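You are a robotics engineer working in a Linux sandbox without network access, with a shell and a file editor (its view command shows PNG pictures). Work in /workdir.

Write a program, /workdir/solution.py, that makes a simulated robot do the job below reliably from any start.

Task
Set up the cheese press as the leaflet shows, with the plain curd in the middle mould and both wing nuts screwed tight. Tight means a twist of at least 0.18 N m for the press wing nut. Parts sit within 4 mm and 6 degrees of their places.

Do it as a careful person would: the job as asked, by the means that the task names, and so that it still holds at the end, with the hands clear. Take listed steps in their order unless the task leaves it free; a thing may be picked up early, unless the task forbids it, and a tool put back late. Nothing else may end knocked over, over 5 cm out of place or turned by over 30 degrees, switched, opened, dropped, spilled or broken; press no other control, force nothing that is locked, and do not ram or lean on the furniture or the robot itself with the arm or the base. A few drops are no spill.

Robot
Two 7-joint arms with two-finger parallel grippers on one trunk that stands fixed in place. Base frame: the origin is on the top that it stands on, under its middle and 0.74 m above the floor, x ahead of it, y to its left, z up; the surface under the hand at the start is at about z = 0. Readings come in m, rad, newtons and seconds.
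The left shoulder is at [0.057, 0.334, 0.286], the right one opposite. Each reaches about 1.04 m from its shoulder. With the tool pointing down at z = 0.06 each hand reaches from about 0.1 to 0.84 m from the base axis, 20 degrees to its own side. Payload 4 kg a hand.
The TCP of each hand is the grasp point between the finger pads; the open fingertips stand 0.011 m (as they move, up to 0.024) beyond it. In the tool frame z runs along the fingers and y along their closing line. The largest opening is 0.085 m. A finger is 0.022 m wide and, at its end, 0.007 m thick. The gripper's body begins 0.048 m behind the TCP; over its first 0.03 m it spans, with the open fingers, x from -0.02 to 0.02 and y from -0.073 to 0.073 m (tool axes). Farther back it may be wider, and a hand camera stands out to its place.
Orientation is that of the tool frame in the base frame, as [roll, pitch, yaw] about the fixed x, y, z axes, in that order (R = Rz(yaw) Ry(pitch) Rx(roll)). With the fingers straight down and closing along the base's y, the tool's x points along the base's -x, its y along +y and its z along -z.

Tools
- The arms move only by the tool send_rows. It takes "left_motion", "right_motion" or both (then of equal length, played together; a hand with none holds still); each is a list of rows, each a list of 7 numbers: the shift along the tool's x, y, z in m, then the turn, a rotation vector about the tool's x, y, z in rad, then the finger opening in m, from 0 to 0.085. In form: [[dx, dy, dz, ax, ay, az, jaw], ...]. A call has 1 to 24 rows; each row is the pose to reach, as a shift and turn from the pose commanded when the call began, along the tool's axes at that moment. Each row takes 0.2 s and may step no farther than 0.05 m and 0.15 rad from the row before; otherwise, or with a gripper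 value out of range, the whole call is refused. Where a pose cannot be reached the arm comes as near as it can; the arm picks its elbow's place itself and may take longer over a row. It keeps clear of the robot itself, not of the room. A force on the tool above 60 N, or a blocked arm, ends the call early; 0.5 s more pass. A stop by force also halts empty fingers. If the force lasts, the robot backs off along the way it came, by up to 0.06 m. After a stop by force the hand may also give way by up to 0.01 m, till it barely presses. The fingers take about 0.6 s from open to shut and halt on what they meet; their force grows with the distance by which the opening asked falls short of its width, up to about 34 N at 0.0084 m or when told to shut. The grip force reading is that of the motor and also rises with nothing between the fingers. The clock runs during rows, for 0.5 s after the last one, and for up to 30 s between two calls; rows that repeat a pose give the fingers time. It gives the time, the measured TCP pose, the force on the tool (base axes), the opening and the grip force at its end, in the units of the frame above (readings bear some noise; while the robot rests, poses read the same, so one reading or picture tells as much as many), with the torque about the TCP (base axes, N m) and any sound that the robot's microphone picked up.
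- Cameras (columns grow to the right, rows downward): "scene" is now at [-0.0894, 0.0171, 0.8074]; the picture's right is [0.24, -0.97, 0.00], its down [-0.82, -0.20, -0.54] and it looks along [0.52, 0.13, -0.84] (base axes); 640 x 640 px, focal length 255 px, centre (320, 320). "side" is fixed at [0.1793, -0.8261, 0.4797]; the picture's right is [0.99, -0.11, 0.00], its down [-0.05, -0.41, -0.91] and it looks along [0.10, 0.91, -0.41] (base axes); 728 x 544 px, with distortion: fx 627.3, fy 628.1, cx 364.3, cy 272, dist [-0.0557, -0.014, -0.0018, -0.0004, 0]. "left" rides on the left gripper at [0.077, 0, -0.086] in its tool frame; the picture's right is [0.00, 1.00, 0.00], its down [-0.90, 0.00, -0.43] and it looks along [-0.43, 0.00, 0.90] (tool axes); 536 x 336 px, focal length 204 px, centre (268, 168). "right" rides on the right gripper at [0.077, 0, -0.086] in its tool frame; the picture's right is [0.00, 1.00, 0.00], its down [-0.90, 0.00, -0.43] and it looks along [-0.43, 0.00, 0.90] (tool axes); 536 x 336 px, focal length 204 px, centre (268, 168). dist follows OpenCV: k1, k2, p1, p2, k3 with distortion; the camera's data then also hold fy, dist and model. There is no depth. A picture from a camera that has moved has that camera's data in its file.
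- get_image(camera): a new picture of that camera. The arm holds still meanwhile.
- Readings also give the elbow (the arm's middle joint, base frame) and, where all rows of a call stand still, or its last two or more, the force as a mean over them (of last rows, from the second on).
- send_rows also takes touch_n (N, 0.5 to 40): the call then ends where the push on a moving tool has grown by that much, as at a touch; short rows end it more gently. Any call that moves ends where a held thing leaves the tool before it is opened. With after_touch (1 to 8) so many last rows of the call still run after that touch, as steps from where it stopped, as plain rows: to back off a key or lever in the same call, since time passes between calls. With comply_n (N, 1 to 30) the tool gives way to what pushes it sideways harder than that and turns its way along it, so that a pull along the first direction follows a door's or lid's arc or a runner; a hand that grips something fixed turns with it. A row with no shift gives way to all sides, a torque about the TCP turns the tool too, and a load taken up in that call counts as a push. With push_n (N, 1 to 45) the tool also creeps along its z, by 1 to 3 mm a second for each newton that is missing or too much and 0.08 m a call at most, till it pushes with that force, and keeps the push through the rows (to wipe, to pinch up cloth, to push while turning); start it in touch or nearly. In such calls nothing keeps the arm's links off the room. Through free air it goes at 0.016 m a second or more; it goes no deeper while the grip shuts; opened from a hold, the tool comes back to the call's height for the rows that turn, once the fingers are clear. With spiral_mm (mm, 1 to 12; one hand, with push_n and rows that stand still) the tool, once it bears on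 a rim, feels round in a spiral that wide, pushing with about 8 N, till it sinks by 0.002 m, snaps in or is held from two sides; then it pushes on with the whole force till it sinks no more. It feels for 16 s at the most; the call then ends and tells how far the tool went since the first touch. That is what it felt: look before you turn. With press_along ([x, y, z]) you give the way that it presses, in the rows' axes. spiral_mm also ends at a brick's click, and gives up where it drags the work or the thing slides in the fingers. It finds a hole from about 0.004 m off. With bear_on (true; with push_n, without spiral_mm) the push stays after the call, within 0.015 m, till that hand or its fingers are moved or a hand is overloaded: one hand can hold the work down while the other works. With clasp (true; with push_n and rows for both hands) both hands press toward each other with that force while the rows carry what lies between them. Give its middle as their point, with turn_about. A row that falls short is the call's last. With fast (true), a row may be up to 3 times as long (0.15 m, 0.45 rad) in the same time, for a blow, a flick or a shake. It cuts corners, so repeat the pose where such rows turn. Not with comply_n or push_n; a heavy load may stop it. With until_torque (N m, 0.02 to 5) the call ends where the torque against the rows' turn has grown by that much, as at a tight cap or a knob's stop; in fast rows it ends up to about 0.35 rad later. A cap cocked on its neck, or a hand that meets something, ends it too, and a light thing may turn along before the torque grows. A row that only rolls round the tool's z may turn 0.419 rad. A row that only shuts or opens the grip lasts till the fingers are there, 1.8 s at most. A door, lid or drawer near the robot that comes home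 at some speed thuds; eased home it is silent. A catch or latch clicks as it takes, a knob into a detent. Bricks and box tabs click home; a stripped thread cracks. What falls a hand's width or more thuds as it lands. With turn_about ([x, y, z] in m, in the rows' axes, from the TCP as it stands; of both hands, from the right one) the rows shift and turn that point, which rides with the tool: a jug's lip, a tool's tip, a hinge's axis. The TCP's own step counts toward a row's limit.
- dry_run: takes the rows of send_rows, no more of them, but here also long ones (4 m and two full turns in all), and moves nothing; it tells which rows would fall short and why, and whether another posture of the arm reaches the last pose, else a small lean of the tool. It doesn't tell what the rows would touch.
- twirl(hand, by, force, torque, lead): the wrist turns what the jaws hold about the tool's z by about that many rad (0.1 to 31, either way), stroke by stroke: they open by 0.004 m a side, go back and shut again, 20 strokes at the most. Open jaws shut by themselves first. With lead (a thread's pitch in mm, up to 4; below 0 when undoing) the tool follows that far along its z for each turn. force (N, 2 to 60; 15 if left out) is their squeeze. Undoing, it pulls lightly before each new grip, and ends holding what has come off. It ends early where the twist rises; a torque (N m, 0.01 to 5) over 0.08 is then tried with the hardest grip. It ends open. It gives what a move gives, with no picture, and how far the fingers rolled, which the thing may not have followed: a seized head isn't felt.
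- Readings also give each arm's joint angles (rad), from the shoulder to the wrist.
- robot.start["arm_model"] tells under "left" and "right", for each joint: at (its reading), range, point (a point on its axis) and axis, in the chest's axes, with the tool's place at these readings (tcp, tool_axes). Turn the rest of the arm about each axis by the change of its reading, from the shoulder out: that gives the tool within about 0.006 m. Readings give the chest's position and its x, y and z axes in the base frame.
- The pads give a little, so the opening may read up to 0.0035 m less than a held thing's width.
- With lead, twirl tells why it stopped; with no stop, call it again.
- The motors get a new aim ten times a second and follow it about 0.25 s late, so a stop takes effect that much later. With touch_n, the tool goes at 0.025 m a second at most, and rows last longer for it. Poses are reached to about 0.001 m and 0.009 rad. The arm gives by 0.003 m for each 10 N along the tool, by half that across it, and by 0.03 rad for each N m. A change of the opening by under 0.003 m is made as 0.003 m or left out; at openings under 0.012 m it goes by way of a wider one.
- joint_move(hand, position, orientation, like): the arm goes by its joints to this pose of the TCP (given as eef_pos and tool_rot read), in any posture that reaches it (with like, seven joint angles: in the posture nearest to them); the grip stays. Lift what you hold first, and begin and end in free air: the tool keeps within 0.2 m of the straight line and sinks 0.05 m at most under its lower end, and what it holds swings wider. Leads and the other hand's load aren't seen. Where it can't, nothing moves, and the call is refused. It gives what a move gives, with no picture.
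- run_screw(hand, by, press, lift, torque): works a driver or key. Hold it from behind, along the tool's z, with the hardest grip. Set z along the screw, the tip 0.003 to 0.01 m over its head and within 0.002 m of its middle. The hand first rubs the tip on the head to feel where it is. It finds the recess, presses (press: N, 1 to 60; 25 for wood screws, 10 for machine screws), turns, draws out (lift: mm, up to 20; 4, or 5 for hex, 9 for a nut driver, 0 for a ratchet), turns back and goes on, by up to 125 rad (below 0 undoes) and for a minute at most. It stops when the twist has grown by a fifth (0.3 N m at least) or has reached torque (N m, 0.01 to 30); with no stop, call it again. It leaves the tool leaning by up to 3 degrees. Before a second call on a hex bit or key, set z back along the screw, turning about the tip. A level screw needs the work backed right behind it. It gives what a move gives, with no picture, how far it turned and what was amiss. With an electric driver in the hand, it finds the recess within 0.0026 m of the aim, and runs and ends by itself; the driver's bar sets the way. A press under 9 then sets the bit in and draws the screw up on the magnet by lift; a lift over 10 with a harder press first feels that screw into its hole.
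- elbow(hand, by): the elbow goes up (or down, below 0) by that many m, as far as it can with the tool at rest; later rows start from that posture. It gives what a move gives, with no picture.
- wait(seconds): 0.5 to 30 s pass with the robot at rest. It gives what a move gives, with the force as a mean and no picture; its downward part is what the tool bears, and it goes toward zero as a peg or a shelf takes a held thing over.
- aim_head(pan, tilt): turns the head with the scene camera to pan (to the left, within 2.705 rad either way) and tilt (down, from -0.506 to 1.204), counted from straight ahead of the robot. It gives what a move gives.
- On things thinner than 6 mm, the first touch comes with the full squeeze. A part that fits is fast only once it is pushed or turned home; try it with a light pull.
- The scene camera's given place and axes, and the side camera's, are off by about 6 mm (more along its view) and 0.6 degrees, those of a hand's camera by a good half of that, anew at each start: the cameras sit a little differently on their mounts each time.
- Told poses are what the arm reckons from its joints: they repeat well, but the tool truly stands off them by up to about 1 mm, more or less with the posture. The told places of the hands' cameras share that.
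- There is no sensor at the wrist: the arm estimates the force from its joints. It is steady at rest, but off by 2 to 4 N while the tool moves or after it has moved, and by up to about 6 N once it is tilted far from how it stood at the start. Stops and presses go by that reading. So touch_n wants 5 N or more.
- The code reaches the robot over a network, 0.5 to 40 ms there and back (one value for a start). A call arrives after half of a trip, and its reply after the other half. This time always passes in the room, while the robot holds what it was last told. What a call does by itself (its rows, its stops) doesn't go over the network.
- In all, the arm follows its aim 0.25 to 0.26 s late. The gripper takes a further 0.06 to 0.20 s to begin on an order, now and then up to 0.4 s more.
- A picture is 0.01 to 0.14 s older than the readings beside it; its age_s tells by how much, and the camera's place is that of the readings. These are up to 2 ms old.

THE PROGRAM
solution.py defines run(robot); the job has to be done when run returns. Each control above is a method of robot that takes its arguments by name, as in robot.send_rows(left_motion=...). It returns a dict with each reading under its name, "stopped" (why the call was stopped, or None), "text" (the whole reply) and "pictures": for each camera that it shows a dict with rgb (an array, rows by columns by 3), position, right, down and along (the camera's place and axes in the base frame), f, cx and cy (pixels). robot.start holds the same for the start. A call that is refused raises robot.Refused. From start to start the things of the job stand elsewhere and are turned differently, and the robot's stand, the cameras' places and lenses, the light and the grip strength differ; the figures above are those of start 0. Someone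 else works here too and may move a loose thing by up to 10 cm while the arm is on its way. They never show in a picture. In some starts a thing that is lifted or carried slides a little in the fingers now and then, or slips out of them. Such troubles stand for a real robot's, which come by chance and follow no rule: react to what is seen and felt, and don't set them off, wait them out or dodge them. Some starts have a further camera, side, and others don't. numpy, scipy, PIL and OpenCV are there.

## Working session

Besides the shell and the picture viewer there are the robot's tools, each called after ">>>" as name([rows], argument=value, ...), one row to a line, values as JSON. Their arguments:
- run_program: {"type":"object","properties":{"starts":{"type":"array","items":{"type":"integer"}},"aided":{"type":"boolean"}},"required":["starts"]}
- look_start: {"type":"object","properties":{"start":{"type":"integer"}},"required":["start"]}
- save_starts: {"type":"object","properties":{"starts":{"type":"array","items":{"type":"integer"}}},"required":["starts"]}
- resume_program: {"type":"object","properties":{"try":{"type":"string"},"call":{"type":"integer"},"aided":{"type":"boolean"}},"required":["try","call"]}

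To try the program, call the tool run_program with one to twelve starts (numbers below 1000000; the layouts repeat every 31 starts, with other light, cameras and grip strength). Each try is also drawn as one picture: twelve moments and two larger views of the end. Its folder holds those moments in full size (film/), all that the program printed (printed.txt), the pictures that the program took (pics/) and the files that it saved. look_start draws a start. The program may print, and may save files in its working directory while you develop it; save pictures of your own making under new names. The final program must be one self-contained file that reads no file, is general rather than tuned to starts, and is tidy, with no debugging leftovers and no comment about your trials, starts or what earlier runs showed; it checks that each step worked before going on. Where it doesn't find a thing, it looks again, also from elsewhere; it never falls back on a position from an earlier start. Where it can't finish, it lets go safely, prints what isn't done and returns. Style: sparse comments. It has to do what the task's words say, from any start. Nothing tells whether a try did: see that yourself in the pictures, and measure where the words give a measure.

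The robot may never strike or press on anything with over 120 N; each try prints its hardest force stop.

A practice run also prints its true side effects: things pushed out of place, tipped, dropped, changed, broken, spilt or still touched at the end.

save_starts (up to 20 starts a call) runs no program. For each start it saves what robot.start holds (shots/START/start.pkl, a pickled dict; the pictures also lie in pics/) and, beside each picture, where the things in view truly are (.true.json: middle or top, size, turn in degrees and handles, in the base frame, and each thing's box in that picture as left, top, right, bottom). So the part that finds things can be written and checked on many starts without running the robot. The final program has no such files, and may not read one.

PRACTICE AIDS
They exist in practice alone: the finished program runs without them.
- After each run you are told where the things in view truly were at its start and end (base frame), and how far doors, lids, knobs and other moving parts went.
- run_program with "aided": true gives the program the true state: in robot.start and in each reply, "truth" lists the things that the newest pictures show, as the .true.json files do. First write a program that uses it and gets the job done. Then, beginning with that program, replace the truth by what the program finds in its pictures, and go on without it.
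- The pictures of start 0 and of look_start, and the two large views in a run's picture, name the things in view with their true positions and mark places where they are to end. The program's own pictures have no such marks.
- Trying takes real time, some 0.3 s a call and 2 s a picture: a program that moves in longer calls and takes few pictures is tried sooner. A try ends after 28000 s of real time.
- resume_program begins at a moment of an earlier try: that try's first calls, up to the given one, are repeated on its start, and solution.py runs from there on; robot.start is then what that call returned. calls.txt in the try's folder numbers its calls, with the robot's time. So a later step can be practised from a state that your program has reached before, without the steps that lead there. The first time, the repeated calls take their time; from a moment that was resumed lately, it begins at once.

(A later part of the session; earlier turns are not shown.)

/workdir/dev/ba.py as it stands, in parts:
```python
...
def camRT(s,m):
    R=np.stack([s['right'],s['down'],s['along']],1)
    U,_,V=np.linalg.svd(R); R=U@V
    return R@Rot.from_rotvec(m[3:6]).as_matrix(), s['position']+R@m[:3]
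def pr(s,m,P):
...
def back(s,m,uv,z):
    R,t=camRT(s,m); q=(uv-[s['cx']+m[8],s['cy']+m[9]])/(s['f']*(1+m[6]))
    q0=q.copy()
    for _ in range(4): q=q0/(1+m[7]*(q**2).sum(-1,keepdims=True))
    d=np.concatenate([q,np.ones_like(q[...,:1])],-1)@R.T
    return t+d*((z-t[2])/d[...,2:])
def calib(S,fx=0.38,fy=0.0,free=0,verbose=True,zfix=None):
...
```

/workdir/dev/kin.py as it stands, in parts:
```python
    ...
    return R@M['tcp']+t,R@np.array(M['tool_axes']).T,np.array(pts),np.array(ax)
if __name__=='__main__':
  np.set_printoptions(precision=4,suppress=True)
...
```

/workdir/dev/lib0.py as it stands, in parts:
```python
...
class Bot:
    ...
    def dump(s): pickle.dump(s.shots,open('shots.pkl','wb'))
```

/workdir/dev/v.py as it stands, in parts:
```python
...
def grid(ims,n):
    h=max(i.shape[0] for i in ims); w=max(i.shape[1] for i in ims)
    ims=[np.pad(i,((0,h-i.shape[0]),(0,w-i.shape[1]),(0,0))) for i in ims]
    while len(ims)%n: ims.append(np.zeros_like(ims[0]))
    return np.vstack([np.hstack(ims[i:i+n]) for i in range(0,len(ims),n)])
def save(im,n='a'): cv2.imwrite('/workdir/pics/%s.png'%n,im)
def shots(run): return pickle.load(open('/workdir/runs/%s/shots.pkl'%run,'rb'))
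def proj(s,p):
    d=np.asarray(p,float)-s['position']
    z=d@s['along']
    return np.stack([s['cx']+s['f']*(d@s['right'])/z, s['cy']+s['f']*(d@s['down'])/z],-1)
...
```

>>> run_program(starts=[17,2,25])

```text
start 17: the program ran to its end; ended at 123 s after 49 calls; force stops 0; side effects: none; picture: runs/007_start17/film.png
truly, at the start (base frame, m): cheese press foot middle [0.38, 0.1, 0.088], turned -90.0 degrees; whey pan middle [0.495, 0.375, 0.014], turned -90.0 degrees; draining plate middle [0.405, 0.39, 0.016], turned -90.0 degrees; cheese mould middle [0.495, -0.11, 0.03], turned -90.0 degrees; chilli curd middle [0.427, -0.205, 0.021], turned -70.0 degrees; cheese follower middle [0.335, -0.11, 0.024], turned -90.0 degrees; cheese mould middle [0.495, -0.195, 0.03], turned -90.0 degrees; plain curd middle [0.424, -0.307, 0.021], turned 113.0 degrees; cheese follower middle [0.157, -0.041, 0.016], turned -38.0 degrees; cheese mould middle [0.504, -0.346, 0.026], turned 161.0 degrees; herb curd middle [0.474, 0.05, 0.021], turned 8.0 degrees; cheese follower middle [0.346, -0.315, 0.024], turned -34.0 degrees; wooden press bar middle [0.312, 0.37, 0.025], turned -90.0 degrees; red press bar middle [0.252, 0.37, 0.022], turned -90.0 degrees; press spring middle [0.242, 0.146, 0.02], turned -146.0 degrees; brass press washer middle [0.255, -0.096, 0.017], turned -90.0 degrees
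truly, at the end (base frame, m): cheese press foot middle [0.38, 0.1, 0.088], turned -90.0 degrees; whey pan middle [0.495, 0.375, 0.014], turned -90.0 degrees; draining plate middle [0.405, 0.39, 0.016], turned -90.0 degrees; cheese mould middle [0.495, -0.11, 0.03], turned -90.0 degrees; chilli curd middle [0.427, -0.205, 0.021], turned -70.0 degrees; cheese follower middle [0.335, -0.11, 0.024], turned -90.0 degrees; cheese mould middle [0.495, -0.195, 0.03], turned -90.0 degrees; plain curd middle [0.424, -0.307, 0.021], turned 113.0 degrees; cheese follower middle [0.157, -0.041, 0.016], turned -38.0 degrees; cheese mould middle [0.504, -0.346, 0.026], turned 161.0 degrees; herb curd middle [0.474, 0.05, 0.021], turned 8.0 degrees; cheese follower middle [0.346, -0.315, 0.024], turned -34.0 degrees; wooden press bar middle [0.312, 0.37, 0.025], turned -90.0 degrees; red press bar middle [0.252, 0.37, 0.022], turned -90.0 degrees; press spring middle [0.242, 0.146, 0.02], turned -146.0 degrees; brass press washer middle [0.255, -0.096, 0.017], turned -90.0 degrees
STOP stopped in row 15 (left hand): the force on the tool changed by as much as was asked; the commanded pose now lies on the row's line, as far along as the tool got
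STOP stopped in row 10 (left hand): the force on the tool changed by as much as was asked; the commanded pose now lies on the row's line, as far along as the tool got
STOP stopped in row 8 (left hand): the force on the tool changed by as much as was asked; the commanded pose now lies on the row's line, as far along as the tool got
STOP stopped in row 6 (left hand): the force on the tool changed by as much as was asked; the commanded pose now lies on the row's line, as far along as the tool got
STOP stopped in row 7 (left hand): the force on the tool changed by as much as was asked; the commanded pose now lies on the row's line, as far along as the tool got

start 2: the program ran to its end; ended at 129 s after 49 calls; force stops 0; side effects: none; picture: runs/007_start2/film.png
truly, at the start (base frame, m): cheese press foot middle [0.38, 0.0, 0.088], turned -90.0 degrees; whey pan middle [0.495, 0.275, 0.014], turned -90.0 degrees; draining plate middle [0.405, 0.29, 0.016], turned -90.0 degrees; cheese mould middle [0.495, -0.21, 0.03], turned -90.0 degrees; chilli curd middle [0.415, -0.295, 0.021], turned -90.0 degrees; cheese follower middle [0.484, -0.009, 0.024], turned -43.0 degrees; cheese mould middle [0.495, -0.295, 0.03], turned -90.0 degrees; plain curd middle [0.415, -0.38, 0.021], turned -90.0 degrees; cheese follower middle [0.335, -0.295, 0.024], turned -90.0 degrees; cheese mould middle [0.487, -0.427, 0.03], turned 77.0 degrees; herb curd middle [0.352, -0.221, 0.021], turned 88.0 degrees; cheese follower middle [0.322, -0.418, 0.024], turned 52.0 degrees; wooden press bar middle [0.312, 0.27, 0.025], turned -90.0 degrees; red press bar middle [0.252, 0.27, 0.022], turned -90.0 degrees; press spring middle [0.123, 0.028, 0.012], turned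 -29.0 degrees; brass press washer middle [0.255, -0.196, 0.017], turned -90.0 degrees
truly, at the end (base frame, m): cheese press foot middle [0.38, 0.0, 0.088], turned -90.0 degrees; whey pan middle [0.495, 0.275, 0.014], turned -90.0 degrees; draining plate middle [0.405, 0.29, 0.016], turned -90.0 degrees; cheese mould middle [0.495, -0.21, 0.03], turned -90.0 degrees; chilli curd middle [0.415, -0.295, 0.021], turned -90.0 degrees; cheese follower middle [0.484, -0.009, 0.024], turned -43.0 degrees; cheese mould middle [0.495, -0.295, 0.03], turned -90.0 degrees; plain curd middle [0.415, -0.38, 0.021], turned -90.0 degrees; cheese follower middle [0.335, -0.295, 0.024], turned -90.0 degrees; cheese mould middle [0.487, -0.427, 0.03], turned 77.0 degrees; herb curd middle [0.352, -0.221, 0.021], turned 88.0 degrees; cheese follower middle [0.322, -0.418, 0.024], turned 52.0 degrees; wooden press bar middle [0.312, 0.27, 0.025], turned -90.0 degrees; red press bar middle [0.252, 0.27, 0.022], turned -90.0 degrees; press spring middle [0.123, 0.028, 0.012], turned -29.0 degrees; brass press washer middle [0.255, -0.196, 0.017], turned -90.0 degrees
STOP stopped in row 14 (left hand): the force on the tool changed by as much as was asked; the commanded pose now lies on the row's line, as far along as the tool got
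STOP stopped in row 9 (left hand): the force on the tool changed by as much as was asked; the commanded pose now lies on the row's line, as far along as the tool got
STOP stopped in row 8 (left hand): the force on the tool changed by as much as was asked; the commanded pose now lies on the row's line, as far along as the tool got
STOP stopped in row 5 (left hand): the force on the tool changed by as much as was asked; the commanded pose now lies on the row's line, as far along as the tool got
STOP stopped in row 7 (left hand): the force on the tool changed by as much as was asked; the commanded pose now lies on the row's line, as far along as the tool got

start 25: the program ran to its end; ended at 123 s after 49 calls; force stops 0; side effects: none; picture: runs/007_start25/film.png
truly, at the start (base frame, m): cheese press foot middle [0.374, -0.062, 0.088], turned -90.0 degrees; whey pan middle [0.487, 0.214, 0.014], turned -90.0 degrees; draining plate middle [0.397, 0.228, 0.016], turned -90.0 degrees; cheese mould middle [0.482, -0.212, 0.03], turned 168.0 degrees; chilli curd middle [0.411, -0.357, 0.021], turned -90.0 degrees; cheese follower middle [0.33, -0.272, 0.024], turned -90.0 degrees; cheese mould middle [0.491, -0.356, 0.03], turned -90.0 degrees; plain curd middle [0.403, -0.489, 0.021], turned -100.0 degrees; cheese follower middle [0.331, -0.357, 0.024], turned -90.0 degrees; cheese mould middle [0.491, -0.441, 0.03], turned -90.0 degrees; herb curd middle [0.41, -0.272, 0.021], turned -90.0 degrees; cheese follower middle [0.305, -0.457, 0.024], turned 93.0 degrees; wooden press bar middle [0.304, 0.208, 0.025], turned -90.0 degrees; red press bar middle [0.244, 0.207, 0.022], turned -90.0 degrees; press spring middle [0.232, -0.028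, 0.02], turned 40.0 degrees; brass press washer middle [0.25, -0.259, 0.017], turned -90.0 degrees
truly, at the end (base frame, m): cheese press foot middle [0.374, -0.062, 0.088], turned -90.0 degrees; whey pan middle [0.487, 0.214, 0.014], turned -90.0 degrees; draining plate middle [0.397, 0.228, 0.016], turned -90.0 degrees; cheese mould middle [0.482, -0.212, 0.03], turned 168.0 degrees; chilli curd middle [0.411, -0.357, 0.021], turned -90.0 degrees; cheese follower middle [0.33, -0.272, 0.024], turned -90.0 degrees; cheese mould middle [0.491, -0.356, 0.03], turned -90.0 degrees; plain curd middle [0.403, -0.489, 0.021], turned -100.0 degrees; cheese follower middle [0.331, -0.357, 0.024], turned -90.0 degrees; cheese mould middle [0.491, -0.441, 0.03], turned -90.0 degrees; herb curd middle [0.41, -0.272, 0.021], turned -90.0 degrees; cheese follower middle [0.305, -0.457, 0.024], turned 93.0 degrees; wooden press bar middle [0.304, 0.208, 0.025], turned -90.0 degrees; red press bar middle [0.244, 0.207, 0.022], turned -90.0 degrees; press spring middle [0.232, -0.028, 0.02], turned 40.0 degrees; brass press washer middle [0.25, -0.259, 0.017], turned -90.0 degrees
STOP stopped in row 15 (left hand): the force on the tool changed by as much as was asked; the commanded pose now lies on the row's line, as far along as the tool got
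STOP stopped in row 9 (left hand): the force on the tool changed by as much as was asked; the commanded pose now lies on the row's line, as far along as the tool got
STOP stopped in row 8 (left hand): the force on the tool changed by as much as was asked; the commanded pose now lies on the row's line, as far along as the tool got
STOP stopped in row 6 (left hand): the force on the tool changed by as much as was asked; the commanded pose now lies on the row's line, as far along as the tool got
STOP stopped in row 6 (left hand): the force on the tool changed by as much as was asked; the commanded pose now lies on the row's line, as far along as the tool got
```

```bash
cd /workdir; cat runs/006_start17/log.txt; head -4 runs/006_start2/log.txt;  head -4 runs/006_start25/log.txt; python3 -c "
from dev.v import *
S=shots('006_start17')
save(grid([up(s['rgb'][::-1,::-1,::-1],1.6) for s in S],2))"
```

```text
cat: runs/006_start17/log.txt: No such file or directory
head: cannot open 'runs/006_start2/log.txt' for reading: No such file or directory
head: cannot open 'runs/006_start25/log.txt' for reading: No such file or directory
Traceback (most recent call last):
  File "<string>", line 3, in <module>
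    S=shots('006_start17')
  File "/workdir/dev/v.py", line 12, in shots
    def shots(run): return pickle.load(open('/workdir/runs/%s/shots.pkl'%run,'rb'))
                                       ~~~~^^^^^^^^^^^^^^^^^^^^^^^^^^^^^^^^^^^^^^^
FileNotFoundError: [Errno 2] No such file or directory: '/workdir/runs/006_start17/shots.pkl'
```

```bash
cd /workdir; cut -c1-260 runs/007_start17/log.txt; head -4 runs/007_start2/log.txt|cut -c1-260;  head -4 runs/007_start25/log.txt|cut -c1-260; python3 -c "
from dev.v import *
S=shots('007_start17')
save(grid([up(s['rgb'][::-1,::-1,::-1],1.5) for s in S],2))"
```

```text
left from [2.402, -0.887, 1.45, 1.696, 0.876, 1.587, 2.14] want [-1.14  0.24 -1.41  1.65  0.23  1.46  2.07] got [-1.054, 0.272, -1.332, 1.62, 0.267, 1.464, 2.056] dt 9.5 None [0.4    0.3303 0.3503]
left from [-1.054, 0.272, -1.332, 1.62, 0.267, 1.464, 2.056] want [-1.14  0.24 -1.41  1.65  0.23  1.46  2.07] got [-1.052, 0.272, -1.332, 1.62, 0.267, 1.464, 2.056] dt 0.7 None [0.3999 0.3302 0.3501]
right from [0.164, 0.407, -0.532, 1.48, 0.209, 1.311, 2.426] want [-1.14  0.24 -1.41  1.65  0.23  1.46  2.07] got [-1.063, 0.278, -1.349, 1.621, 0.274, 1.463, 2.049] dt 3.9 None [ 0.3999 -0.33    0.3501]
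right from [-1.063, 0.278, -1.349, 1.621, 0.274, 1.463, 2.049] want [-1.14  0.24 -1.41  1.65  0.23  1.46  2.07] got [-1.063, 0.278, -1.349, 1.621, 0.274, 1.463, 2.049] dt 0.7 None [ 0.3999 -0.3299  0.3502]
right from [-1.063, 0.278, -1.349, 1.621, 0.274, 1.463, 2.049] want [-0.48  0.29 -1.16  1.82 -0.1   0.94  0.99] got [-0.431, 0.318, -1.114, 1.794, -0.079, 0.939, 0.986] dt 3.8 None [ 0.3796 -0.0501  0.3   ]
right from [-0.431, 0.318, -1.114, 1.794, -0.079, 0.939, 0.986] want [ 0.58  0.52 -0.64  1.38  0.58  1.68 -2.47] got [0.611, 0.525, -0.6, 1.368, 0.578, 1.674, -2.457] dt 10.6 None [ 0.38   -0.0498  0.3004]
right from [0.611, 0.525, -0.6, 1.368, 0.578, 1.674, -2.457] want [-1.22  0.25 -2.04  2.06 -0.18  1.36  1.99] got [-1.084, 0.272, -1.88, 2.039, -0.148, 1.363, 2.002] dt 13.6 None [ 0.1499 -0.1504  0.3005]
right from [-1.084, 0.272, -1.88, 2.039, -0.148, 1.363, 2.002] want [-0.15  0.32 -0.96  1.54  0.26  1.42  2.31] got [-0.12, 0.346, -0.944, 1.515, 0.283, 1.424, 2.306] dt 3.2 None [ 0.4004 -0.1197  0.3298]
left from [-1.052, 0.272, -1.332, 1.62, 0.267, 1.464, 2.056] want [-1.09  0.25 -1.52  1.95 -0.81  0.93 -1.53] got [-0.981, 0.262, -1.388, 1.92, -0.799, 0.949, -1.51] dt 10.9 None [0.3601 0.0206 0.4001]
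left from [-0.981, 0.262, -1.388, 1.92, -0.799, 0.949, -1.51] want [-1.66  0.24 -1.69  1.99 -0.76  1.25 -1.32] got [-1.552, 0.232, -1.527, 1.969, -0.766, 1.288, -1.279] dt 2.2 None [0.3402 0.1397 0.3995]
left from [-1.55, 0.234, -1.525, 1.969, -0.766, 1.288, -1.281] want [-1.14  0.24 -1.41  1.65  0.23  1.46  2.07] got [-1.061, 0.288, -1.358, 1.616, 0.279, 1.468, 2.035] dt 10.3 None [0.4004 0.3295 0.3503]
right from [0.096, 0.272, -0.6, 1.518, 0.152, 1.403, 0.867] want [-1.14  0.24 -1.41  1.65  0.23  1.46  2.07] got [-1.061, 0.272, -1.339, 1.621, 0.267, 1.459, 2.054] dt 4.1 None [ 0.4005 -0.33    0.3503]
0.085 stopped in row 15 (left hand): the force on the tool changed by as much as was asked; the commanded pose now lies on the row's line, as far along as the tool got [0.3508 0.6599 0.0103] [0.7, 0.6, -0.1] [-1.1, 0.8, 1.7] 0.0853 87.3
    [0.3509 0.6602 0.0104] [-0.8, 1.0, 1.1] 0.0853
    [0.3509 0.6602 0.0103] [-1.3, 0.8, 3.5] 0.0853
    [0.3509 0.6602 0.0103] [-1.8, 0.3, 5.7] 0.0853
0.06 stopped in row 10 (left hand): the force on the tool changed by as much as was asked; the commanded pose now lies on the row's line, as far along as the tool got [0.3494 0.6595 0.0186] [0.1, 0.4, -0.6] [0.9, 0.8, 1.5] 0.0605 95.5
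    [0.3493 0.6596 0.0186] [0.8, 0.6, 1.1] 0.0605
    [0.3493 0.6596 0.0185] [0.5, 0.5, 3.4] 0.0605
    [0.3494 0.6596 0.0185] [0.0, 0.2, 5.7] 0.0605
0.04 stopped in row 8 (left hand): the force on the tool changed by as much as was asked; the commanded pose now lies on the row's line, as far along as the tool got [0.3507 0.6599 0.0224] [1.1, 0.4, -0.3] [1.5, 1.9, 2.3] 0.0403 103.3
    [0.3504 0.6601 0.0224] [1.0, 2.0, 1.9] 0.0403
    [0.3505 0.6601 0.0224] [0.9, 1.8, 4.1] 0.0403
    [0.3506 0.6601 0.0223] [0.5, 1.3, 5.5] 0.0403
0.02 stopped in row 6 (left hand): the force on the tool changed by as much as was asked; the commanded pose now lies on the row's line, as far along as the tool got [0.3491 0.6596 0.024 ] [1.2, 0.0, -1.6] [1.4, 0.1, 1.6] 0.0205 110.8
    [0.349  0.6598 0.024 ] [1.3, 0.0, 1.5] 0.0205
    [0.3491 0.6598 0.0239] [1.0, -0.2, 3.9] 0.0205
    [0.3491 0.6598 0.0239] [0.4, -0.7, 6.1] 0.0205
0.0 stopped in row 7 (left hand): the force on the tool changed by as much as was asked; the commanded pose now lies on the row's line, as far along as the tool got [0.3507 0.6603 0.0237] [0.6, 1.5, -0.6] [0.9, 0.3, 1.7] 0.0 118.3
    [0.3506 0.6603 0.0237] [1.0, 0.2, 1.3] 0.0
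    [0.3506 0.6604 0.0237] [0.4, -0.1, 3.8] 0.0
    [0.3506 0.6604 0.0237] [-0.1, -0.5, 6.0] 0.0
left from [0.44, 0.187, -0.271, 1.501, 0.051, 1.459, 2.433] want [-1.14  0.24 -1.41  1.65  0.23  1.46  2.07] got [-1.068, 0.271, -1.344, 1.623, 0.264, 1.457, 2.059] dt 4.5 None [0.3996 0.3296 0.3504]
left from [-1.068, 0.271, -1.344, 1.623, 0.264, 1.457, 2.059] want [-1.14  0.24 -1.41  1.65  0.23  1.46  2.07] got [-1.066, 0.271, -1.344, 1.623, 0.265, 1.457, 2.059] dt 0.8 None [0.3997 0.3296 0.3504]
right from [0.415, 0.518, 1.009, 1.365, -0.436, 1.491, -2.578] want [-1.14  0.24 -1.41  1.65  0.23  1.46  2.07] got [-1.066, 0.267, -1.335, 1.625, 0.26, 1.454, 2.066] dt 14.0 None [ 0.4004 -0.3305  0.3498]
right from [-1.066, 0.267, -1.335, 1.625, 0.26, 1.454, 2.066] want [-1.14  0.24 -1.41  1.65  0.23  1.46  2.07] got [-1.065, 0.267, -1.333, 1.625, 0.26, 1.454, 2.066] dt 0.7 None [ 0.4005 -0.3306  0.3498]
left from [0.349, 0.41, -0.372, 1.211, 0.145, 1.546, 2.445] want [-1.14  0.24 -1.41  1.65  0.23  1.46  2.07] got [-1.073, 0.272, -1.356, 1.627, 0.272, 1.456, 2.054] dt 4.3 None [0.3998 0.3298 0.35  ]
left from [-1.073, 0.272, -1.356, 1.627, 0.272, 1.456, 2.054] want [-1.14  0.24 -1.41  1.65  0.23  1.46  2.07] got [-1.072, 0.274, -1.354, 1.627, 0.272, 1.456, 2.054] dt 0.7 None [0.3999 0.3299 0.3499]
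right from [2.103, -0.663, 1.433, 1.702, 0.656, 1.55, 2.419] want [-1.14  0.24 -1.41  1.65  0.23  1.46  2.07] got [-1.059, 0.271, -1.339, 1.623, 0.269, 1.459, 2.058] dt 8.7 None [ 0.3998 -0.3296  0.3496]
right from [-1.059, 0.271, -1.339, 1.623, 0.269, 1.459, 2.058] want [-1.14  0.24 -1.41  1.65  0.23  1.46  2.07] got [-1.058, 0.271, -1.339, 1.623, 0.269, 1.459, 2.058] dt 0.7 None [ 0.3997 -0.3295  0.3496]
```

View /workdir/pics/a.png

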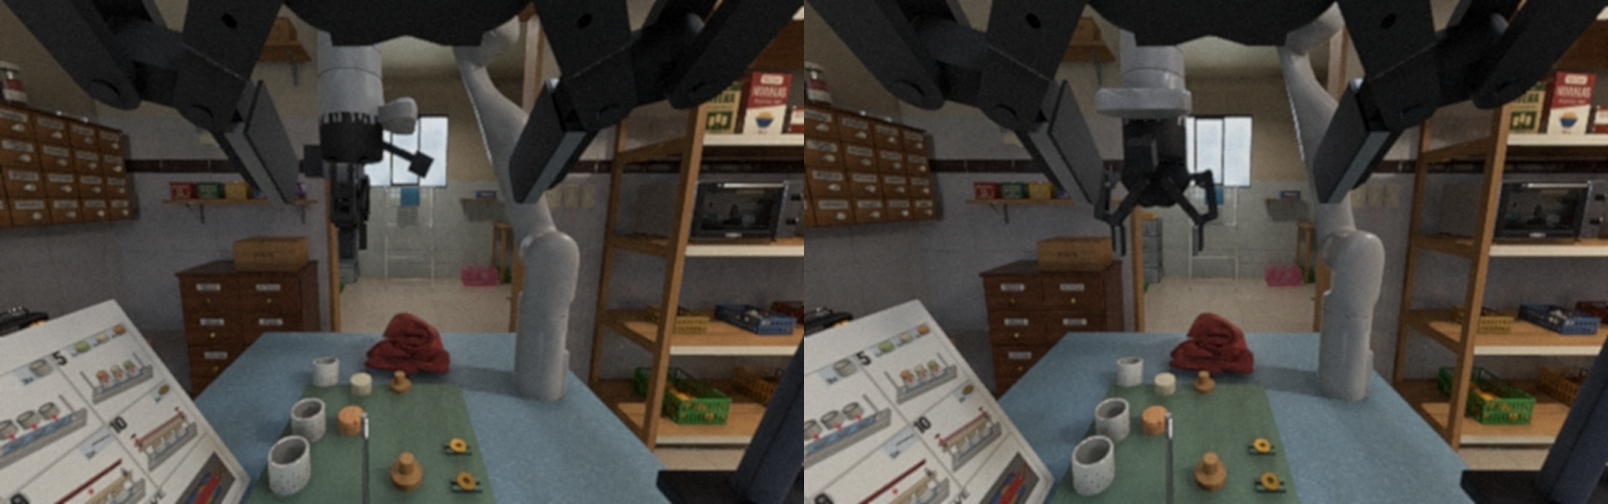

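```bash
cd /workdir; cat > dev/cal8.py <<'E'
from dev.ba import *
import glob,os
for d in sorted(glob.glob('runs/005_*')):
    run=os.path.basename(d); A=shots(run); T=pickle.load(open(d+'/truth.pkl','rb'))
    F=[x for x in T if x['name']=='cheese press foot'][0]['centre']; out={}
    for h in ('right','left'):
        S=[s for s in A if s['hand']==h and s['name'].startswith('cal')]
        m,z=calib(S,F[0],F[1],verbose=False,zfix=0.032); m2,z2=calib(S,F[0],F[1],verbose=False)
        out[h]=m
        print(run,h,np.round(m[:3]*1e3,1),np.round(np.degrees(m[3:6]),2),'| free z',np.round(m2[:3]*1e3,1),round(z2*1e3,1),flush=True)
    pickle.dump(out,open(d+'/mount.pkl','wb'))
E
time python3 -m dev.cal8
cat > dev/col.py <<'E'
from dev.ba import *
import glob,os
np.set_printoptions(precision=2,suppress=True,linewidth=200)
allc={}
for d in sorted(glob.glob('runs/005_*')):
    run=os.path.basename(d); A=shots(run); T=pickle.load(open(d+'/truth.pkl','rb')); M=pickle.load(open(d+'/mount.pkl','rb'))
    F=np.array([x for x in T if x['name']=='cheese press foot'][0]['centre'])*[1,1,0]
    pts=[('board',F+[-0.08,0.0,0.008]),('board',F+[-0.09,0.08,0.008]),('board',F+[-0.09,-0.33,0.008]),('board',F+[0.08,0.12,0.008]),('table',F+[-0.21,0.12,0]),('table',F+[-0.0,0.55,0]),('table',F+[0.19,-0.4,0]),('granite',F+[0,0,0.032])]
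    for x in T:
        p=np.array([*x['centre'][:2],x['foot_top_z'][1]])
        if 'mould' in x['name']: p+=[0.0245,0,0]
        if 'washer' in x['name']: p+=[0.008,0,0]
        if 'plate' in x['name']: p+=[0.0,0.032,-.004]
        if 'foot' not in x['name'] and not x['tilt'] and 'spring' not in x['name']: pts.append((x['name'],p))
    for s in A:
        if not s['name'].startswith('sur'): continue
        im=cv2.GaussianBlur(s['rgb'].astype(np.float32),(0,0),0.7)
        got={}
        for n,p in pts:
            u,v=np.round(pr(s,M[s['hand']],p)).astype(int)
            if 3<u<532 and 3<v<195:
                k=2 if n in('board','table','granite') else 0
                c=im[v-k:v+k+1,u-k:u+k+1].reshape(-1,3).mean(0)+1
                got.setdefault(n,[]).append(np.array([np.log(c[0]/c[1]),np.log(c[2]/c[1]),np.log(c.mean())]))
        if 'board' not in got: continue
        ref=np.median(got['board'],0); allc.setdefault('ref',[]).append(ref)
        for n in got: allc.setdefault(n,[]).extend([g-ref for g in got[n]])
for n,v in allc.items(): print('%20s'%n,len(v),*np.percentile(v,[3,50,97],axis=0).T)
E
python3 -m dev.col
```

```text
005_start112 right [-0.3  0.7  5.1] [ 0.16  0.98 -1.8 ] | free z [-1.   4.9 -5.8] 39.2
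005_start112 left [-0.7 -0.8 -5. ] [ 0.12 -0.33 -0.34] | free z [-0.7 -1.  -4.9] 31.9
005_start147 right [4.3 1.5 0.6] [-0.13  0.27 -0.26] | free z [4.3 1.5 0.6] 32.0
005_start147 left [-1.7 -1.  -3.7] [0.21 0.41 0.18] | free z [-1.7 -1.2 -3.6] 31.8
005_start24 right [-1.   0.7  6.5] [0.09 0.57 0.26] | free z [-1.1  0.3  6.6] 31.7
005_start24 left [ 2.  -0.4  3.7] [-0.17  0.52  0.53] | free z [ 2.  -0.2  3.7] 32.2
005_start28 right [-2.4  0.9 -5.1] [-0.16  0.07  1.8 ] | free z [-2.2 -0.  -2.5] 30.3
005_start28 left [-6.1  1.7 -1. ] [-0.23  0.06  0.22] | free z [-6.1  1.4 -0.9] 31.7
005_start31 right [ 4.6 -1.  -3. ] [-0.    0.19  0.12] | free z [ 4.6 -0.8 -3.1] 32.2
005_start31 left [-6.3  0.9  4.9] [-0.33  0.74 -1.26] | free z [-6.   1.9  2.2] 33.5
005_start36 right [-4.3  1.5 -7.3] [-0.12 -0.05  0.11] | free z [-4.3  1.5 -7.3] 32.0
005_start36 left [ 3.7 -0.3  2.9] [-0.19 -0.12  0.02] | free z [ 3.6 -0.2  2.8] 32.1
005_start43 right [ 2.  -1.9 -1.4] [ 0.11 -0.11  0.08] | free z [ 2.  -1.4 -1.6] 32.4
005_start43 left [ 2.  -4.8 -1.2] [-0.24  0.03  0.19] | free z [ 2.  -4.3 -1.4] 32.5
005_start69 right [ 1.9 -0.3 -3.2] [-0.52  0.18 -0.37] | free z [ 1.9 -0.2 -3.3] 32.1
005_start69 left [ 1.8  3.2 -4.5] [-0.34  0.08  0.02] | free z [ 1.8  3.  -4.4] 31.8
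                 ref 61 [-0.23 -0.17 -0.12] [-0.2  -0.15 -0.11] [4.35 4.57 4.84]
               board 150 [-0.03  0.    0.03] [-0.04  0.    0.02] [-0.34  0.    0.19]
               table 47 [-0.03  0.01  0.41] [-0.2   0.23  0.25] [-0.16  0.33  0.47]
             granite 25 [0.17 0.21 0.24] [0.08 0.1  0.15] [0.02 0.1  0.3 ]
            whey pan 20 [0.13 0.18 0.21] [0.11 0.16 0.23] [-0.05  0.31  0.82]
        cheese mould 47 [-0.01  0.18  0.23] [0.04 0.09 0.19] [-0.46  0.54  0.84]
         chilli curd 15 [0.46 0.51 0.55] [-0.34 -0.29 -0.26] [0.15 0.28 0.48]
     cheese follower 57 [0.11 0.46 0.5 ] [-0.37 -0.31  0.14] [-0.18  0.19  0.41]
           herb curd 21 [0.1  0.12 0.15] [-0.25 -0.2  -0.17] [0.23 0.38 0.64]
          plain curd 3 [0.25 0.26 1.06] [-0.12 -0.06 -0.06] [-0.87  0.21  0.51]
    wooden press bar 22 [0.41 0.44 0.5 ] [-0.3  -0.26 -0.17] [-0.12  0.31  0.46]
       red press bar 21 [0.78 1.   1.25] [0.06 0.14 0.21] [-0.51  0.03  0.25]
  brass press washer 26 [0.01 0.45 0.5 ] [-0.79 -0.69 -0.14] [-0.54 -0.09  0.5 ]
      draining plate 16 [-0.32 -0.24 -0.1 ] [0.46 0.52 0.58] [-0.19  0.06  0.25]
real	0m42.238s
user	0m58.667s
sys	0m2.154s
```

```bash
cd /workdir; cat > dev/p1_geom.py <<'E'
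"""Assembles the cheese press: pan, plate, moulds, curds, followers, bars, springs, washers and wing nuts."""
import itertools

import cv2
import numpy as np
from scipy.optimize import least_squares
from scipy.spatial.transform import Rotation

MM = 1e-3
DEG = np.pi / 180
X, Y, Z = np.eye(3)


# ---------------------------------------------------------------- poses

def unit(v):
    return v / np.linalg.norm(v, axis=-1, keepdims=True)


def turn(vector):
    return cv2.Rodrigues(np.asarray(vector, float))[0]


def turn_of(R):
    return Rotation.from_matrix(R).as_rotvec()


def turn_onto(a, b):
    axis = np.cross(a, b)
    size = np.linalg.norm(axis)
    return turn(axis / size * np.arctan2(size, a @ b)) if size > 1e-9 else turn(X * np.pi * (a @ b < 0))


def wrap(angle, period=2 * np.pi):
    return (angle + period / 2) % period - period / 2


class Pose:
    def __init__(self, p=(0, 0, 0), R=np.eye(3)):
        self.p, self.R = np.array(p, float), np.array(R, float)

    def __call__(self, points):
        return np.asarray(points) @ self.R.T + self.p

    def __mul__(self, other):
        return Pose(self(other.p), self.R @ other.R)

    def __add__(self, shift):
        return Pose(self.p + shift, self.R)

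    @property
    def inv(self):
        return Pose(-self.p @ self.R, self.R.T)

    @property
    def yaw(self):
        return np.arctan2(self.R[1, 0], self.R[0, 0])

    @property
    def tilt(self):
        return np.arccos(np.clip(self.R[2, 2], -1, 1))

    def turned(self, vector, about=None):
        about = self.p if about is None else about
        R = turn(vector)
        return Pose(about + R @ (self.p - about), R @ self.R)


# ---------------------------------------------------------------- shapes (given in mm)

def segment(a, b, gap):
    n = max(2, int(np.linalg.norm(b - a) / gap))
    return a + (b - a) * ((np.arange(n) + 0.5) / n)[:, None], np.tile(unit(b - a), (n, 1))


class Cylinder:
    """Upright cylinder; weights are those of its lower rim, its sides and its upper rim."""

    def __init__(self, r, z0, z1, x=0, y=0, weights=(1, 1, 1)):
        self.r, self.z0, self.z1, self.axis = r * MM, z0 * MM, z1 * MM, np.array([x, y, 0]) * MM
        self.weights = weights
        self.spokes = self.ring(24)
        self.normals = np.vstack([self.spokes, -Z, Z])
        self.offsets = np.r_[self.spokes @ self.axis + self.r * np.cos(np.pi / 24), -self.z0, self.z1]
        self.corners = np.vstack([self.axis + self.r * self.ring(12) + z * Z for z in (self.z0, self.z1)])

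    @staticmethod
    def ring(n):
        a = np.arange(n) * 2 * np.pi / n
        return np.stack([np.cos(a), np.sin(a), 0 * a], 1)

    def edges(self, gap):
        ring = self.ring(max(20, int(2 * np.pi * self.r / gap)))
        return [(self.axis + self.r * ring + z * Z, np.cross(Z, ring), w)
                for z, w in ((self.z0, self.weights[0]), (self.z1, self.weights[2])) if w]

    def outline(self, eye, gap):
        d = (eye - self.axis)[:2]
        if not self.weights[1] or np.linalg.norm(d) < 1.5 * self.r:
            return []
        angles = np.arctan2(d[1], d[0]) + np.array([1, -1]) * np.arccos(self.r / np.linalg.norm(d))
        feet = [self.axis + self.r * np.array([np.cos(a), np.sin(a), 0]) for a in angles]
        return [(*segment(f + self.z0 * Z, f + self.z1 * Z, gap), self.weights[1]) for f in feet]


class Prism:
    """Convex polygon swept along a vector; weights are those of the first face, the sides and the last face."""

    def __init__(self, polygon, sweep, weights=(1, 1, 1)):
        self.polygon, self.sweep, self.weights = np.array(polygon, float) * MM, np.array(sweep, float) * MM, weights
        self.corners = np.vstack([self.polygon, self.polygon + self.sweep])
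        sides = unit(np.cross(np.roll(self.polygon, -1, 0) - self.polygon, self.sweep))
        sides *= np.sign(np.sum(sides * (self.polygon - self.polygon.mean(0)), 1))[:, None]
        self.normals = np.vstack([sides, unit(self.sweep), -unit(self.sweep)])
        self.offsets = (self.corners @ self.normals.T).max(0)

    def edges(self, gap):
        lines = []
        for a, b in zip(self.polygon, np.roll(self.polygon, -1, 0)):
            lines += zip((a, a, a + self.sweep), (b, a + self.sweep, b + self.sweep), self.weights)
        return [(*segment(a, b, gap), w) for a, b, w in lines if w]

    def outline(self, eye, gap):
        return []


def box(x0, x1, y0, y1, z0, z1, weights=(1, 1, 1)):
    return Prism([(x0, y0, z0), (x1, y0, z0), (x1, y1, z0), (x0, y1, z0)], (0, 0, z1 - z0), weights)


def slab(length, width, z0, z1, weights=(1, 1, 1)):
    return box(-length / 2, length / 2, -width / 2, width / 2, z0, z1, weights)


def depth_in(body, points):
    return (body.offsets - points @ body.normals.T).min(-1)


def crossing(body, points, rays, grow):
    """Where rays from the points enter and leave a convex body."""
    room = body.offsets + grow - points @ body.normals.T
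    rate = rays @ body.normals.T
    t = room / np.where(np.abs(rate) < 1e-9, 1e-9, rate)
    return np.where(rate <= -1e-9, t, 0).max(1).clip(0), np.where(rate > -1e-9, t, 1).min(1)


class Shape:
    """Convex solids less convex hollows, with sample points on their edges."""

    def __init__(self, solids, hollows=(), gap=2.0):
        self.solids, self.hollows, self.gap = solids, list(hollows), gap * MM
        self.corners = np.vstack([s.corners for s in solids])
        self.middle = (self.corners.min(0) + self.corners.max(0)) / 2
        self.size = np.ptp(self.corners, axis=0)
        self.fixed = [e for body in solids + self.hollows for e in body.edges(self.gap)]

    def hides(self, points, eye):
        rays, hidden = eye - points, np.zeros(len(points), bool)
        gaps = [crossing(h, points, rays, 0.25 * MM) for h in self.hollows]
        for solid in self.solids:
            a, b = crossing(solid, points, rays, -0.15 * MM)
            hit = b > a
            for c, d in gaps:
                hit &= (a < c) | (b > d)
            hidden |= hit
        return hidden

    def edges(self, eye):
        """Points, tangents and weights of the edges that an eye in the shape's frame sees."""
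        parts = self.fixed + [e for s in self.solids for e in s.outline(eye, self.gap)]
        points, tangents = (np.vstack([part[i] for part in parts]) for i in (0, 1))
        weights = np.concatenate([np.full(len(p), w, float) for p, _, w in parts])
        seen = ~self.hides(points, eye)
        return points[seen], tangents[seen], weights[seen]

    def holds(self, points, margin=0.0):
        inside = np.any([depth_in(s, points) > -margin for s in self.solids], 0)
        for hollow in self.hollows:
            inside &= depth_in(hollow, points) < margin
        return inside
E
cat > dev/meas.py <<'E'
import sys; sys.path.insert(0,'/workdir')
from dev.p1_geom import *
from dev.v import *
from dev.ba import camRT,pr,back
from scipy.optimize import least_squares
def rect(s,m,c,half,z,res=0.0001):
    n=int(2*half/res)
    Xg,Yg=np.meshgrid(c[0]+half-np.arange(n)*res,c[1]+half-np.arange(n)*res,indexing='ij')
    uv=pr(s,m,np.stack([Xg,Yg,np.full_like(Xg,z)],-1)).astype(np.float32)
    return cv2.remap(s['rgb'][...,::-1].copy(),uv[...,0],uv[...,1],cv2.INTER_CUBIC)
def peaks(s,m,P,T,R):
    im=cv2.GaussianBlur(s['rgb'].astype(np.float32),(0,0),0.5)
    uv=pr(s,m,P); t=unit(pr(s,m,P+T*1e-4)-uv); n=np.stack([-t[:,1],t[:,0]],1)
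    o=np.arange(-R-1,R+1.01,0.25); g=(uv[:,None]+o[None,:,None]*n[:,None]).astype(np.float32)
    pf=cv2.remap(im,g[...,0],g[...,1],cv2.INTER_CUBIC)
    d=np.linalg.norm(pf[:,4:]-pf[:,:-4],axis=2); oo=o[2:-2]
    k=(d*np.exp(-0.5*(oo/R)**2))[:,1:-1].argmax(1)+1; i=np.arange(len(k))
    a,b,c=d[i,k-1],d[i,k],d[i,k+1]; den=a-2*b+c
    ok=(b>=a)&(b>=c)&(b>4)&(uv[:,0]>3)&(uv[:,0]<532)&(uv[:,1]>3)&(uv[:,1]<330)
    off=oo[k]+0.25*np.clip(0.5*(a-c)/np.where(den<0,den,-1),-1,1)
    return uv+off[:,None]*n,n,ok*b/(b+10)
def draw(s,m,shape,pose,r,k):
    R,t=camRT(s,m); P,T,W=shape.edges(pose.inv(t)); uv=pr(s,m,pose(P))
    c=np.round(pr(s,m,pose(shape.middle))).astype(int) if np.ndim(r)==0 else np.round(pr(s,m,np.array(r[1]))).astype(int)
    r=r if np.ndim(r)==0 else r[0]
    im=np.pad(s['rgb'][...,::-1],((400,400),(400,400),(0,0)))[c[1]-r+400:c[1]+r+400,c[0]-r+400:c[0]+r+400]; im=up(im,k)
    for u in (uv-c+r+0.5)*k-0.5: cv2.circle(im,tuple(np.round(u).astype(int)),1,(0,0,255),-1)
    return im
def measure(make,x0,names,S,M,pose,Rs=(3,2,1.5,1.2,1.2),fix=()):
    x=np.r_[np.zeros(4),x0].astype(float); xi=x.copy()
    def ps(x): return Pose(pose.p+x[:3]*MM,turn(Z*x[3]*DEG)@pose.R)
    for R in Rs:
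        J=[];b=[]
        for s in S:
            m=M[s['hand']]; eye=ps(x).inv(camRT(s,m)[1]); sh=make(*x[4:])
            def allp(sh):
                parts=sh.fixed+[e for q in sh.solids for e in q.outline(eye,sh.gap)]
                return parts
            parts=allp(sh); P=np.vstack([p[0] for p in parts]); T=np.vstack([p[1] for p in parts]); W=np.concatenate([np.full(len(p[0]),p[2]) for p in parts])
            W=W*~sh.hides(P,eye)*(((ps(x)(P)-s['position'])@s['along'])>0.03)
            q,n,w=peaks(s,m,ps(x)(P),T@ps(x).R.T,R); uv=pr(s,m,ps(x)(P)); r=((q-uv)*n).sum(1)
            w=w*W/(1+(r/(0.35*R))**2); cols=[]
            for i in range(len(x)):
                y=x.copy(); y[i]+=1e-4; P2=np.vstack([p[0] for p in allp(make(*y[4:]))]) if i>3 else P
                if len(P2)!=len(P): y[i]-=2e-4; P2=np.vstack([p[0] for p in allp(make(*y[4:]))])
                cols.append(((pr(s,m,ps(y)(P2))-uv)*n).sum(1)/(y[i]-x[i]))
            J.append(np.array(cols).T*np.sqrt(w)[:,None]); b.append(r*np.sqrt(w))
        lam=np.full(len(x),0.3); lam[list(fix)]=1e3
        x+=np.linalg.lstsq(np.vstack(J+[np.diag(lam)]),np.concatenate(b+[lam*(xi-x)]),rcond=None)[0]
    print('at',np.round(ps(x).p*1e3,1),'yaw %.1f'%x[3],' '.join('%s=%.2f'%a for a in zip(names.split(),x[4:])))
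    return make(*x[4:]),ps(x)
if __name__=='__main__':
    A=shots('004_start3'); M=pickle.load(open('runs/004_start3/mount.pkl','rb'))
    G=lambda n,k=9:[s for s in A if s['name'][:-1]==n and int(s['name'][-1])<k]
    ims=[]
    def go(make,x0,names,S,pose,r,k,show=(0,-1),**kw):
        sh,p=measure(make,x0,names,S,M,pose,**kw)
        ims.extend(draw(S[i],M[S[i]['hand']],sh,p,r,k) for i in show)
    y90=turn(Z*np.pi/2)
    go(lambda R,r,h:Shape([Cylinder(R,0,h)],[Cylinder(r,0,h)]),[26,23,43],'R r h',G('mould'),Pose([0.495,-0.295,0.008]),60,3)
    go(lambda R,r,h,H:Shape([Cylinder(R,0,h),Cylinder(r,h,H)]),[22,10,10,32],'R r h H',G('fol'),Pose([0.335,-0.295,0.008]),60,3)
    go(lambda R,r,h:Shape([Cylinder(R,0,h)],[Cylinder(r,0,h)],1),[12,4.8,4],'R r h',G('wash'),Pose([0.255,-0.196,0.015]),30,6)
    go(lambda R,r,h:Shape([Cylinder(R,0,h,weights=(.3,.3,1))],[Cylinder(r,0,h,weights=(0,0,1))],1),[8.5,5.5,24],'R r h',G('spr'),Pose([0.151,-0.09,0.0]),30,6)
    go(lambda L,W,h,d,r:Shape([slab(L,W,0,h)],[Cylinder(r,0,h,d),Cylinder(r,0,h,-d)]),[290,30,14,128,5.2],'L W h d r',G('wb',5),Pose([0.312,0.27,0.018],y90),(60,(0.312,0.39,0.03)),3,fix=[4])
    go(lambda L,W,h,d,r:Shape([slab(L,W,0,h)],[Cylinder(r,0,h,d),Cylinder(r,0,h,-d)]),[290,24,8,128,5.2],'L W h d r',G('rb',5),Pose([0.252,0.27,0.018],y90),(60,(0.252,0.39,0.03)),3,show=(0,),fix=[4])
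    go(lambda L,W,h,d,r,H:Shape([slab(L,W,0,h)]+[Cylinder(r,h,H,i*d) for i in(-1,0,1)]),[200,53,12,66,22,16],'L W h d r H',G('plate'),Pose([0.405,0.29,0.008],y90),(60,(0.405,0.355,0.02)),3,show=(1,4))
    go(lambda L,W,h,t,l,w,g,d,r:Shape([slab(L,W,0,h),box(L/2,l,-w,w,0,g),box(-l,-L/2,-w,w,0,g)],[slab(L-2*t,W-2*t,1.5,h),Cylinder(r,0,g,d),Cylinder(r,0,g,-d)]),[210,62,11,3,143,14,6,128,4.8],'L W h t l w g d r',G('lug'),Pose([0.495,0.275,0.008],y90),(60,(0.495,0.39,0.012)),3,show=(1,5),fix=[8])
    S=[s for s in A if s['name'][:3] in('cal','rod') and s['hand']=='right']
    go(lambda L,W,h,d,r,H:Shape([slab(L,W,0,h)]+[Cylinder(r,h,H,i*d) for i in(-1,1)]),[300,100,24,128,4,161],'L W h d r H',S,Pose([0.38,0,0.008],y90),(30,(0.38,-0.128,0.16)),6,show=(-1,))
    save(grid(ims,4))
E
python3 dev/meas.py
```

```text
at [ 494.7 -295.5    8.5] yaw 0.0 R=26.03 r=22.81 h=42.09Traceback (most recent call last):
  File "/workdir/dev/meas.py", line 61, in <module>
    go(lambda R,r,h,H:Shape([Cylinder(R,0,h),Cylinder(r,h,H)]),[22,10,10,32],'R r h H',G('fol'),Pose([0.335,-0.295,0.008]),60,3)
    ~~^^^^^^^^^^^^^^^^^^^^^^^^^^^^^^^^^^^^^^^^^^^^^^^^^^^^^^^^^^^^^^^^^^^^^^^^^^^^^^^^^^^^^^^^^^^^^^^^^^^^^^^^^^^^^^^^^^^^^^^^^^
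  File "/workdir/dev/meas.py", line 57, in go
    sh,p=measure(make,x0,names,S,M,pose,**kw)
         ~~~~~~~^^^^^^^^^^^^^^^^^^^^^^^^^^^^^
  File "/workdir/dev/meas.py", line 46, in measure
    cols.append(((pr(s,m,ps(y)(P2))-uv)*n).sum(1)/(y[i]-x[i]))
                  ~~~~~~~~~~~~~~~~~^~~
ValueError: operands could not be broadcast together with shapes (230,2) (232,2) 
```

View /workdir/pics/a.png

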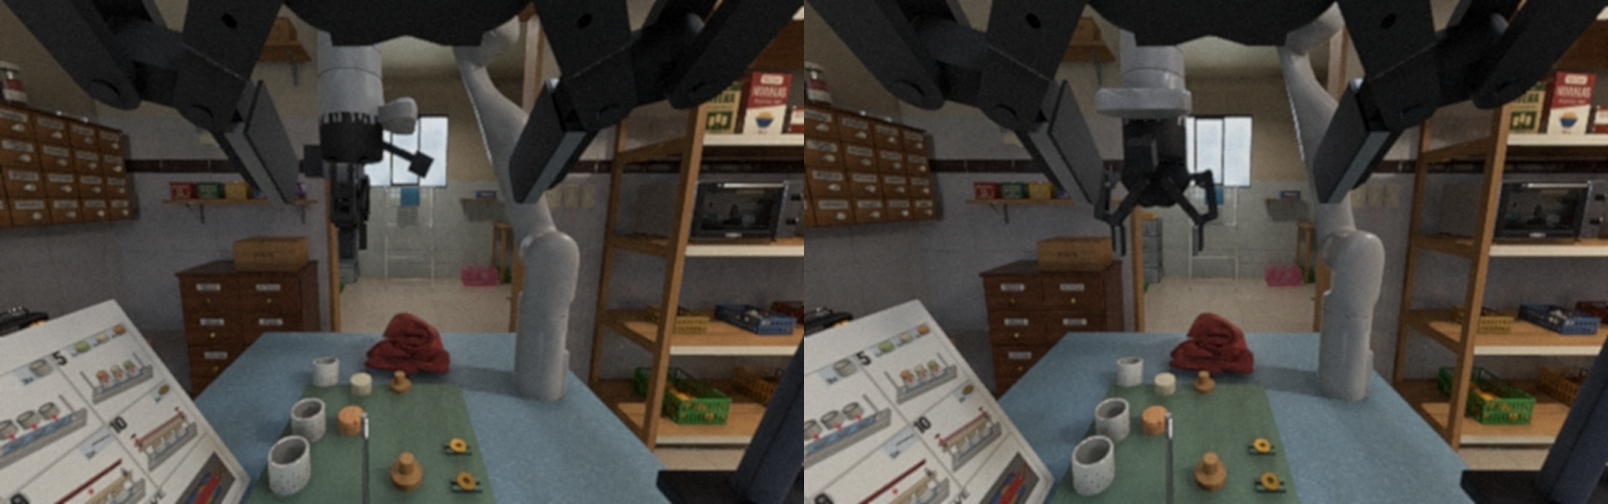

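```bash
cd /workdir; sed -i 's/x=np.r_\[np.zeros(4),x0\].astype(float); xi/x=np.r_[np.zeros(4),x0].astype(float); x[4:]+=0.013*np.sqrt(np.arange(len(x0))+2); xi/' dev/meas.py
python3 - <<'E'
import re
s=open('/workdir/dev/meas.py').read()
s=s.replace("    save(grid(ims,4))","""    def nut(R,r,h,t,a,b,c,d,e):
        W=[Prism([(s*6.5,-t,1),(s*a,-t,b),(s*c,-t,d),(s*(c-2.5),-t,e),(s*(c-7),-t,e-1),(s*6.5,-t,h-1)],(0,2*t,0)) for s in(1,-1)]
        return Shape([Cylinder(R,0,h)]+W,[Cylinder(r,0,h,weights=(0,0,1))],1)
    go(nut,[7,4,10,1.7,16,7,19,14,18],'R r h t a b c d e',G('nut'),Pose([0.255,-0.125,0.008]),30,6,show=(1,3))
    go(nut,[7,4,10,1.7,16,7,19,14,18],'R r h t a b c d e',G('nut2'),Pose([0.2265,0.0885,0.008],turn(-Z*0.87)),30,6,show=(2,3))
    save(grid(ims,5))""")
open('/workdir/dev/meas.py','w').write(s)
E
python3 -c "
from dev.meas import *
A=shots('004_start3'); M=pickle.load(open('runs/004_start3/mount.pkl','rb'))
s=[s for s in A if s['name']=='nut22'][0]
u=np.round(proj(s,(0.232,0.065,0.016)))+np.array([40-(840-704)/4.4,40-(1497-1408)/4.4])
print(back(s,M['right'],u,0.018))
"; python3 dev/meas.py
```

```text
[0.2227608  0.08505549 0.018     ]
at [ 494.7 -295.5    8.5] yaw 0.0 R=26.03 r=22.80 h=42.08
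at [ 335.  -294.9    8.5] yaw 0.0 R=21.85 r=9.85 h=10.50 H=30.43
at [ 255.5 -195.6   17.9] yaw 0.0 R=12.08 r=4.34 h=0.13
at [151.4 -89.7   0.3] yaw 0.0 R=8.34 r=5.08 h=22.69
at [311.6 269.1  18.5] yaw -0.1 L=290.02 W=29.97 h=13.17 d=128.28 r=5.09Traceback (most recent call last):
    return a.ndim
           ^^^^^^
AttributeError: 'tuple' object has no attribute 'ndim'

During handling of the above exception, another exception occurred:

Traceback (most recent call last):
  File "/workdir/dev/meas.py", line 64, in <module>
    go(lambda L,W,h,d,r:Shape([slab(L,W,0,h)],[Cylinder(r,0,h,d),Cylinder(r,0,h,-d)]),[290,30,14,128,5.2],'L W h d r',G('wb',5),Pose([0.312,0.27,0.018],y90),(60,(0.312,0.39,0.03)),3,fix=[4])
    ~~^^^^^^^^^^^^^^^^^^^^^^^^^^^^^^^^^^^^^^^^^^^^^^^^^^^^^^^^^^^^^^^^^^^^^^^^^^^^^^^^^^^^^^^^^^^^^^^^^^^^^^^^^^^^^^^^^^^^^^^^^^^^^^^^^^^^^^^^^^^^^^^^^^^^^^^^^^^^^^^^^^^^^^^^^^^^^^^^^^^^^^^^
  File "/workdir/dev/meas.py", line 58, in go
    ims.extend(draw(S[i],M[S[i]['hand']],sh,p,r,k) for i in show)
    ~~~~~~~~~~^^^^^^^^^^^^^^^^^^^^^^^^^^^^^^^^^^^^^^^^^^^^^^^^^^^
  File "/workdir/dev/meas.py", line 58, in <genexpr>
    ims.extend(draw(S[i],M[S[i]['hand']],sh,p,r,k) for i in show)
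               ~~~~^^^^^^^^^^^^^^^^^^^^^^^^^^^^^^^
  File "/workdir/dev/meas.py", line 24, in draw
    c=np.round(pr(s,m,pose(shape.middle))).astype(int) if np.ndim(r)==0 else np.round(pr(s,m,np.array(r[1]))).astype(int)
                                                          ~~~~~~~^^^
ValueError: setting an array element with a sequence. The requested array has an inhomogeneous shape after 1 dimensions. The detected shape was (2,) + inhomogeneous part.
```

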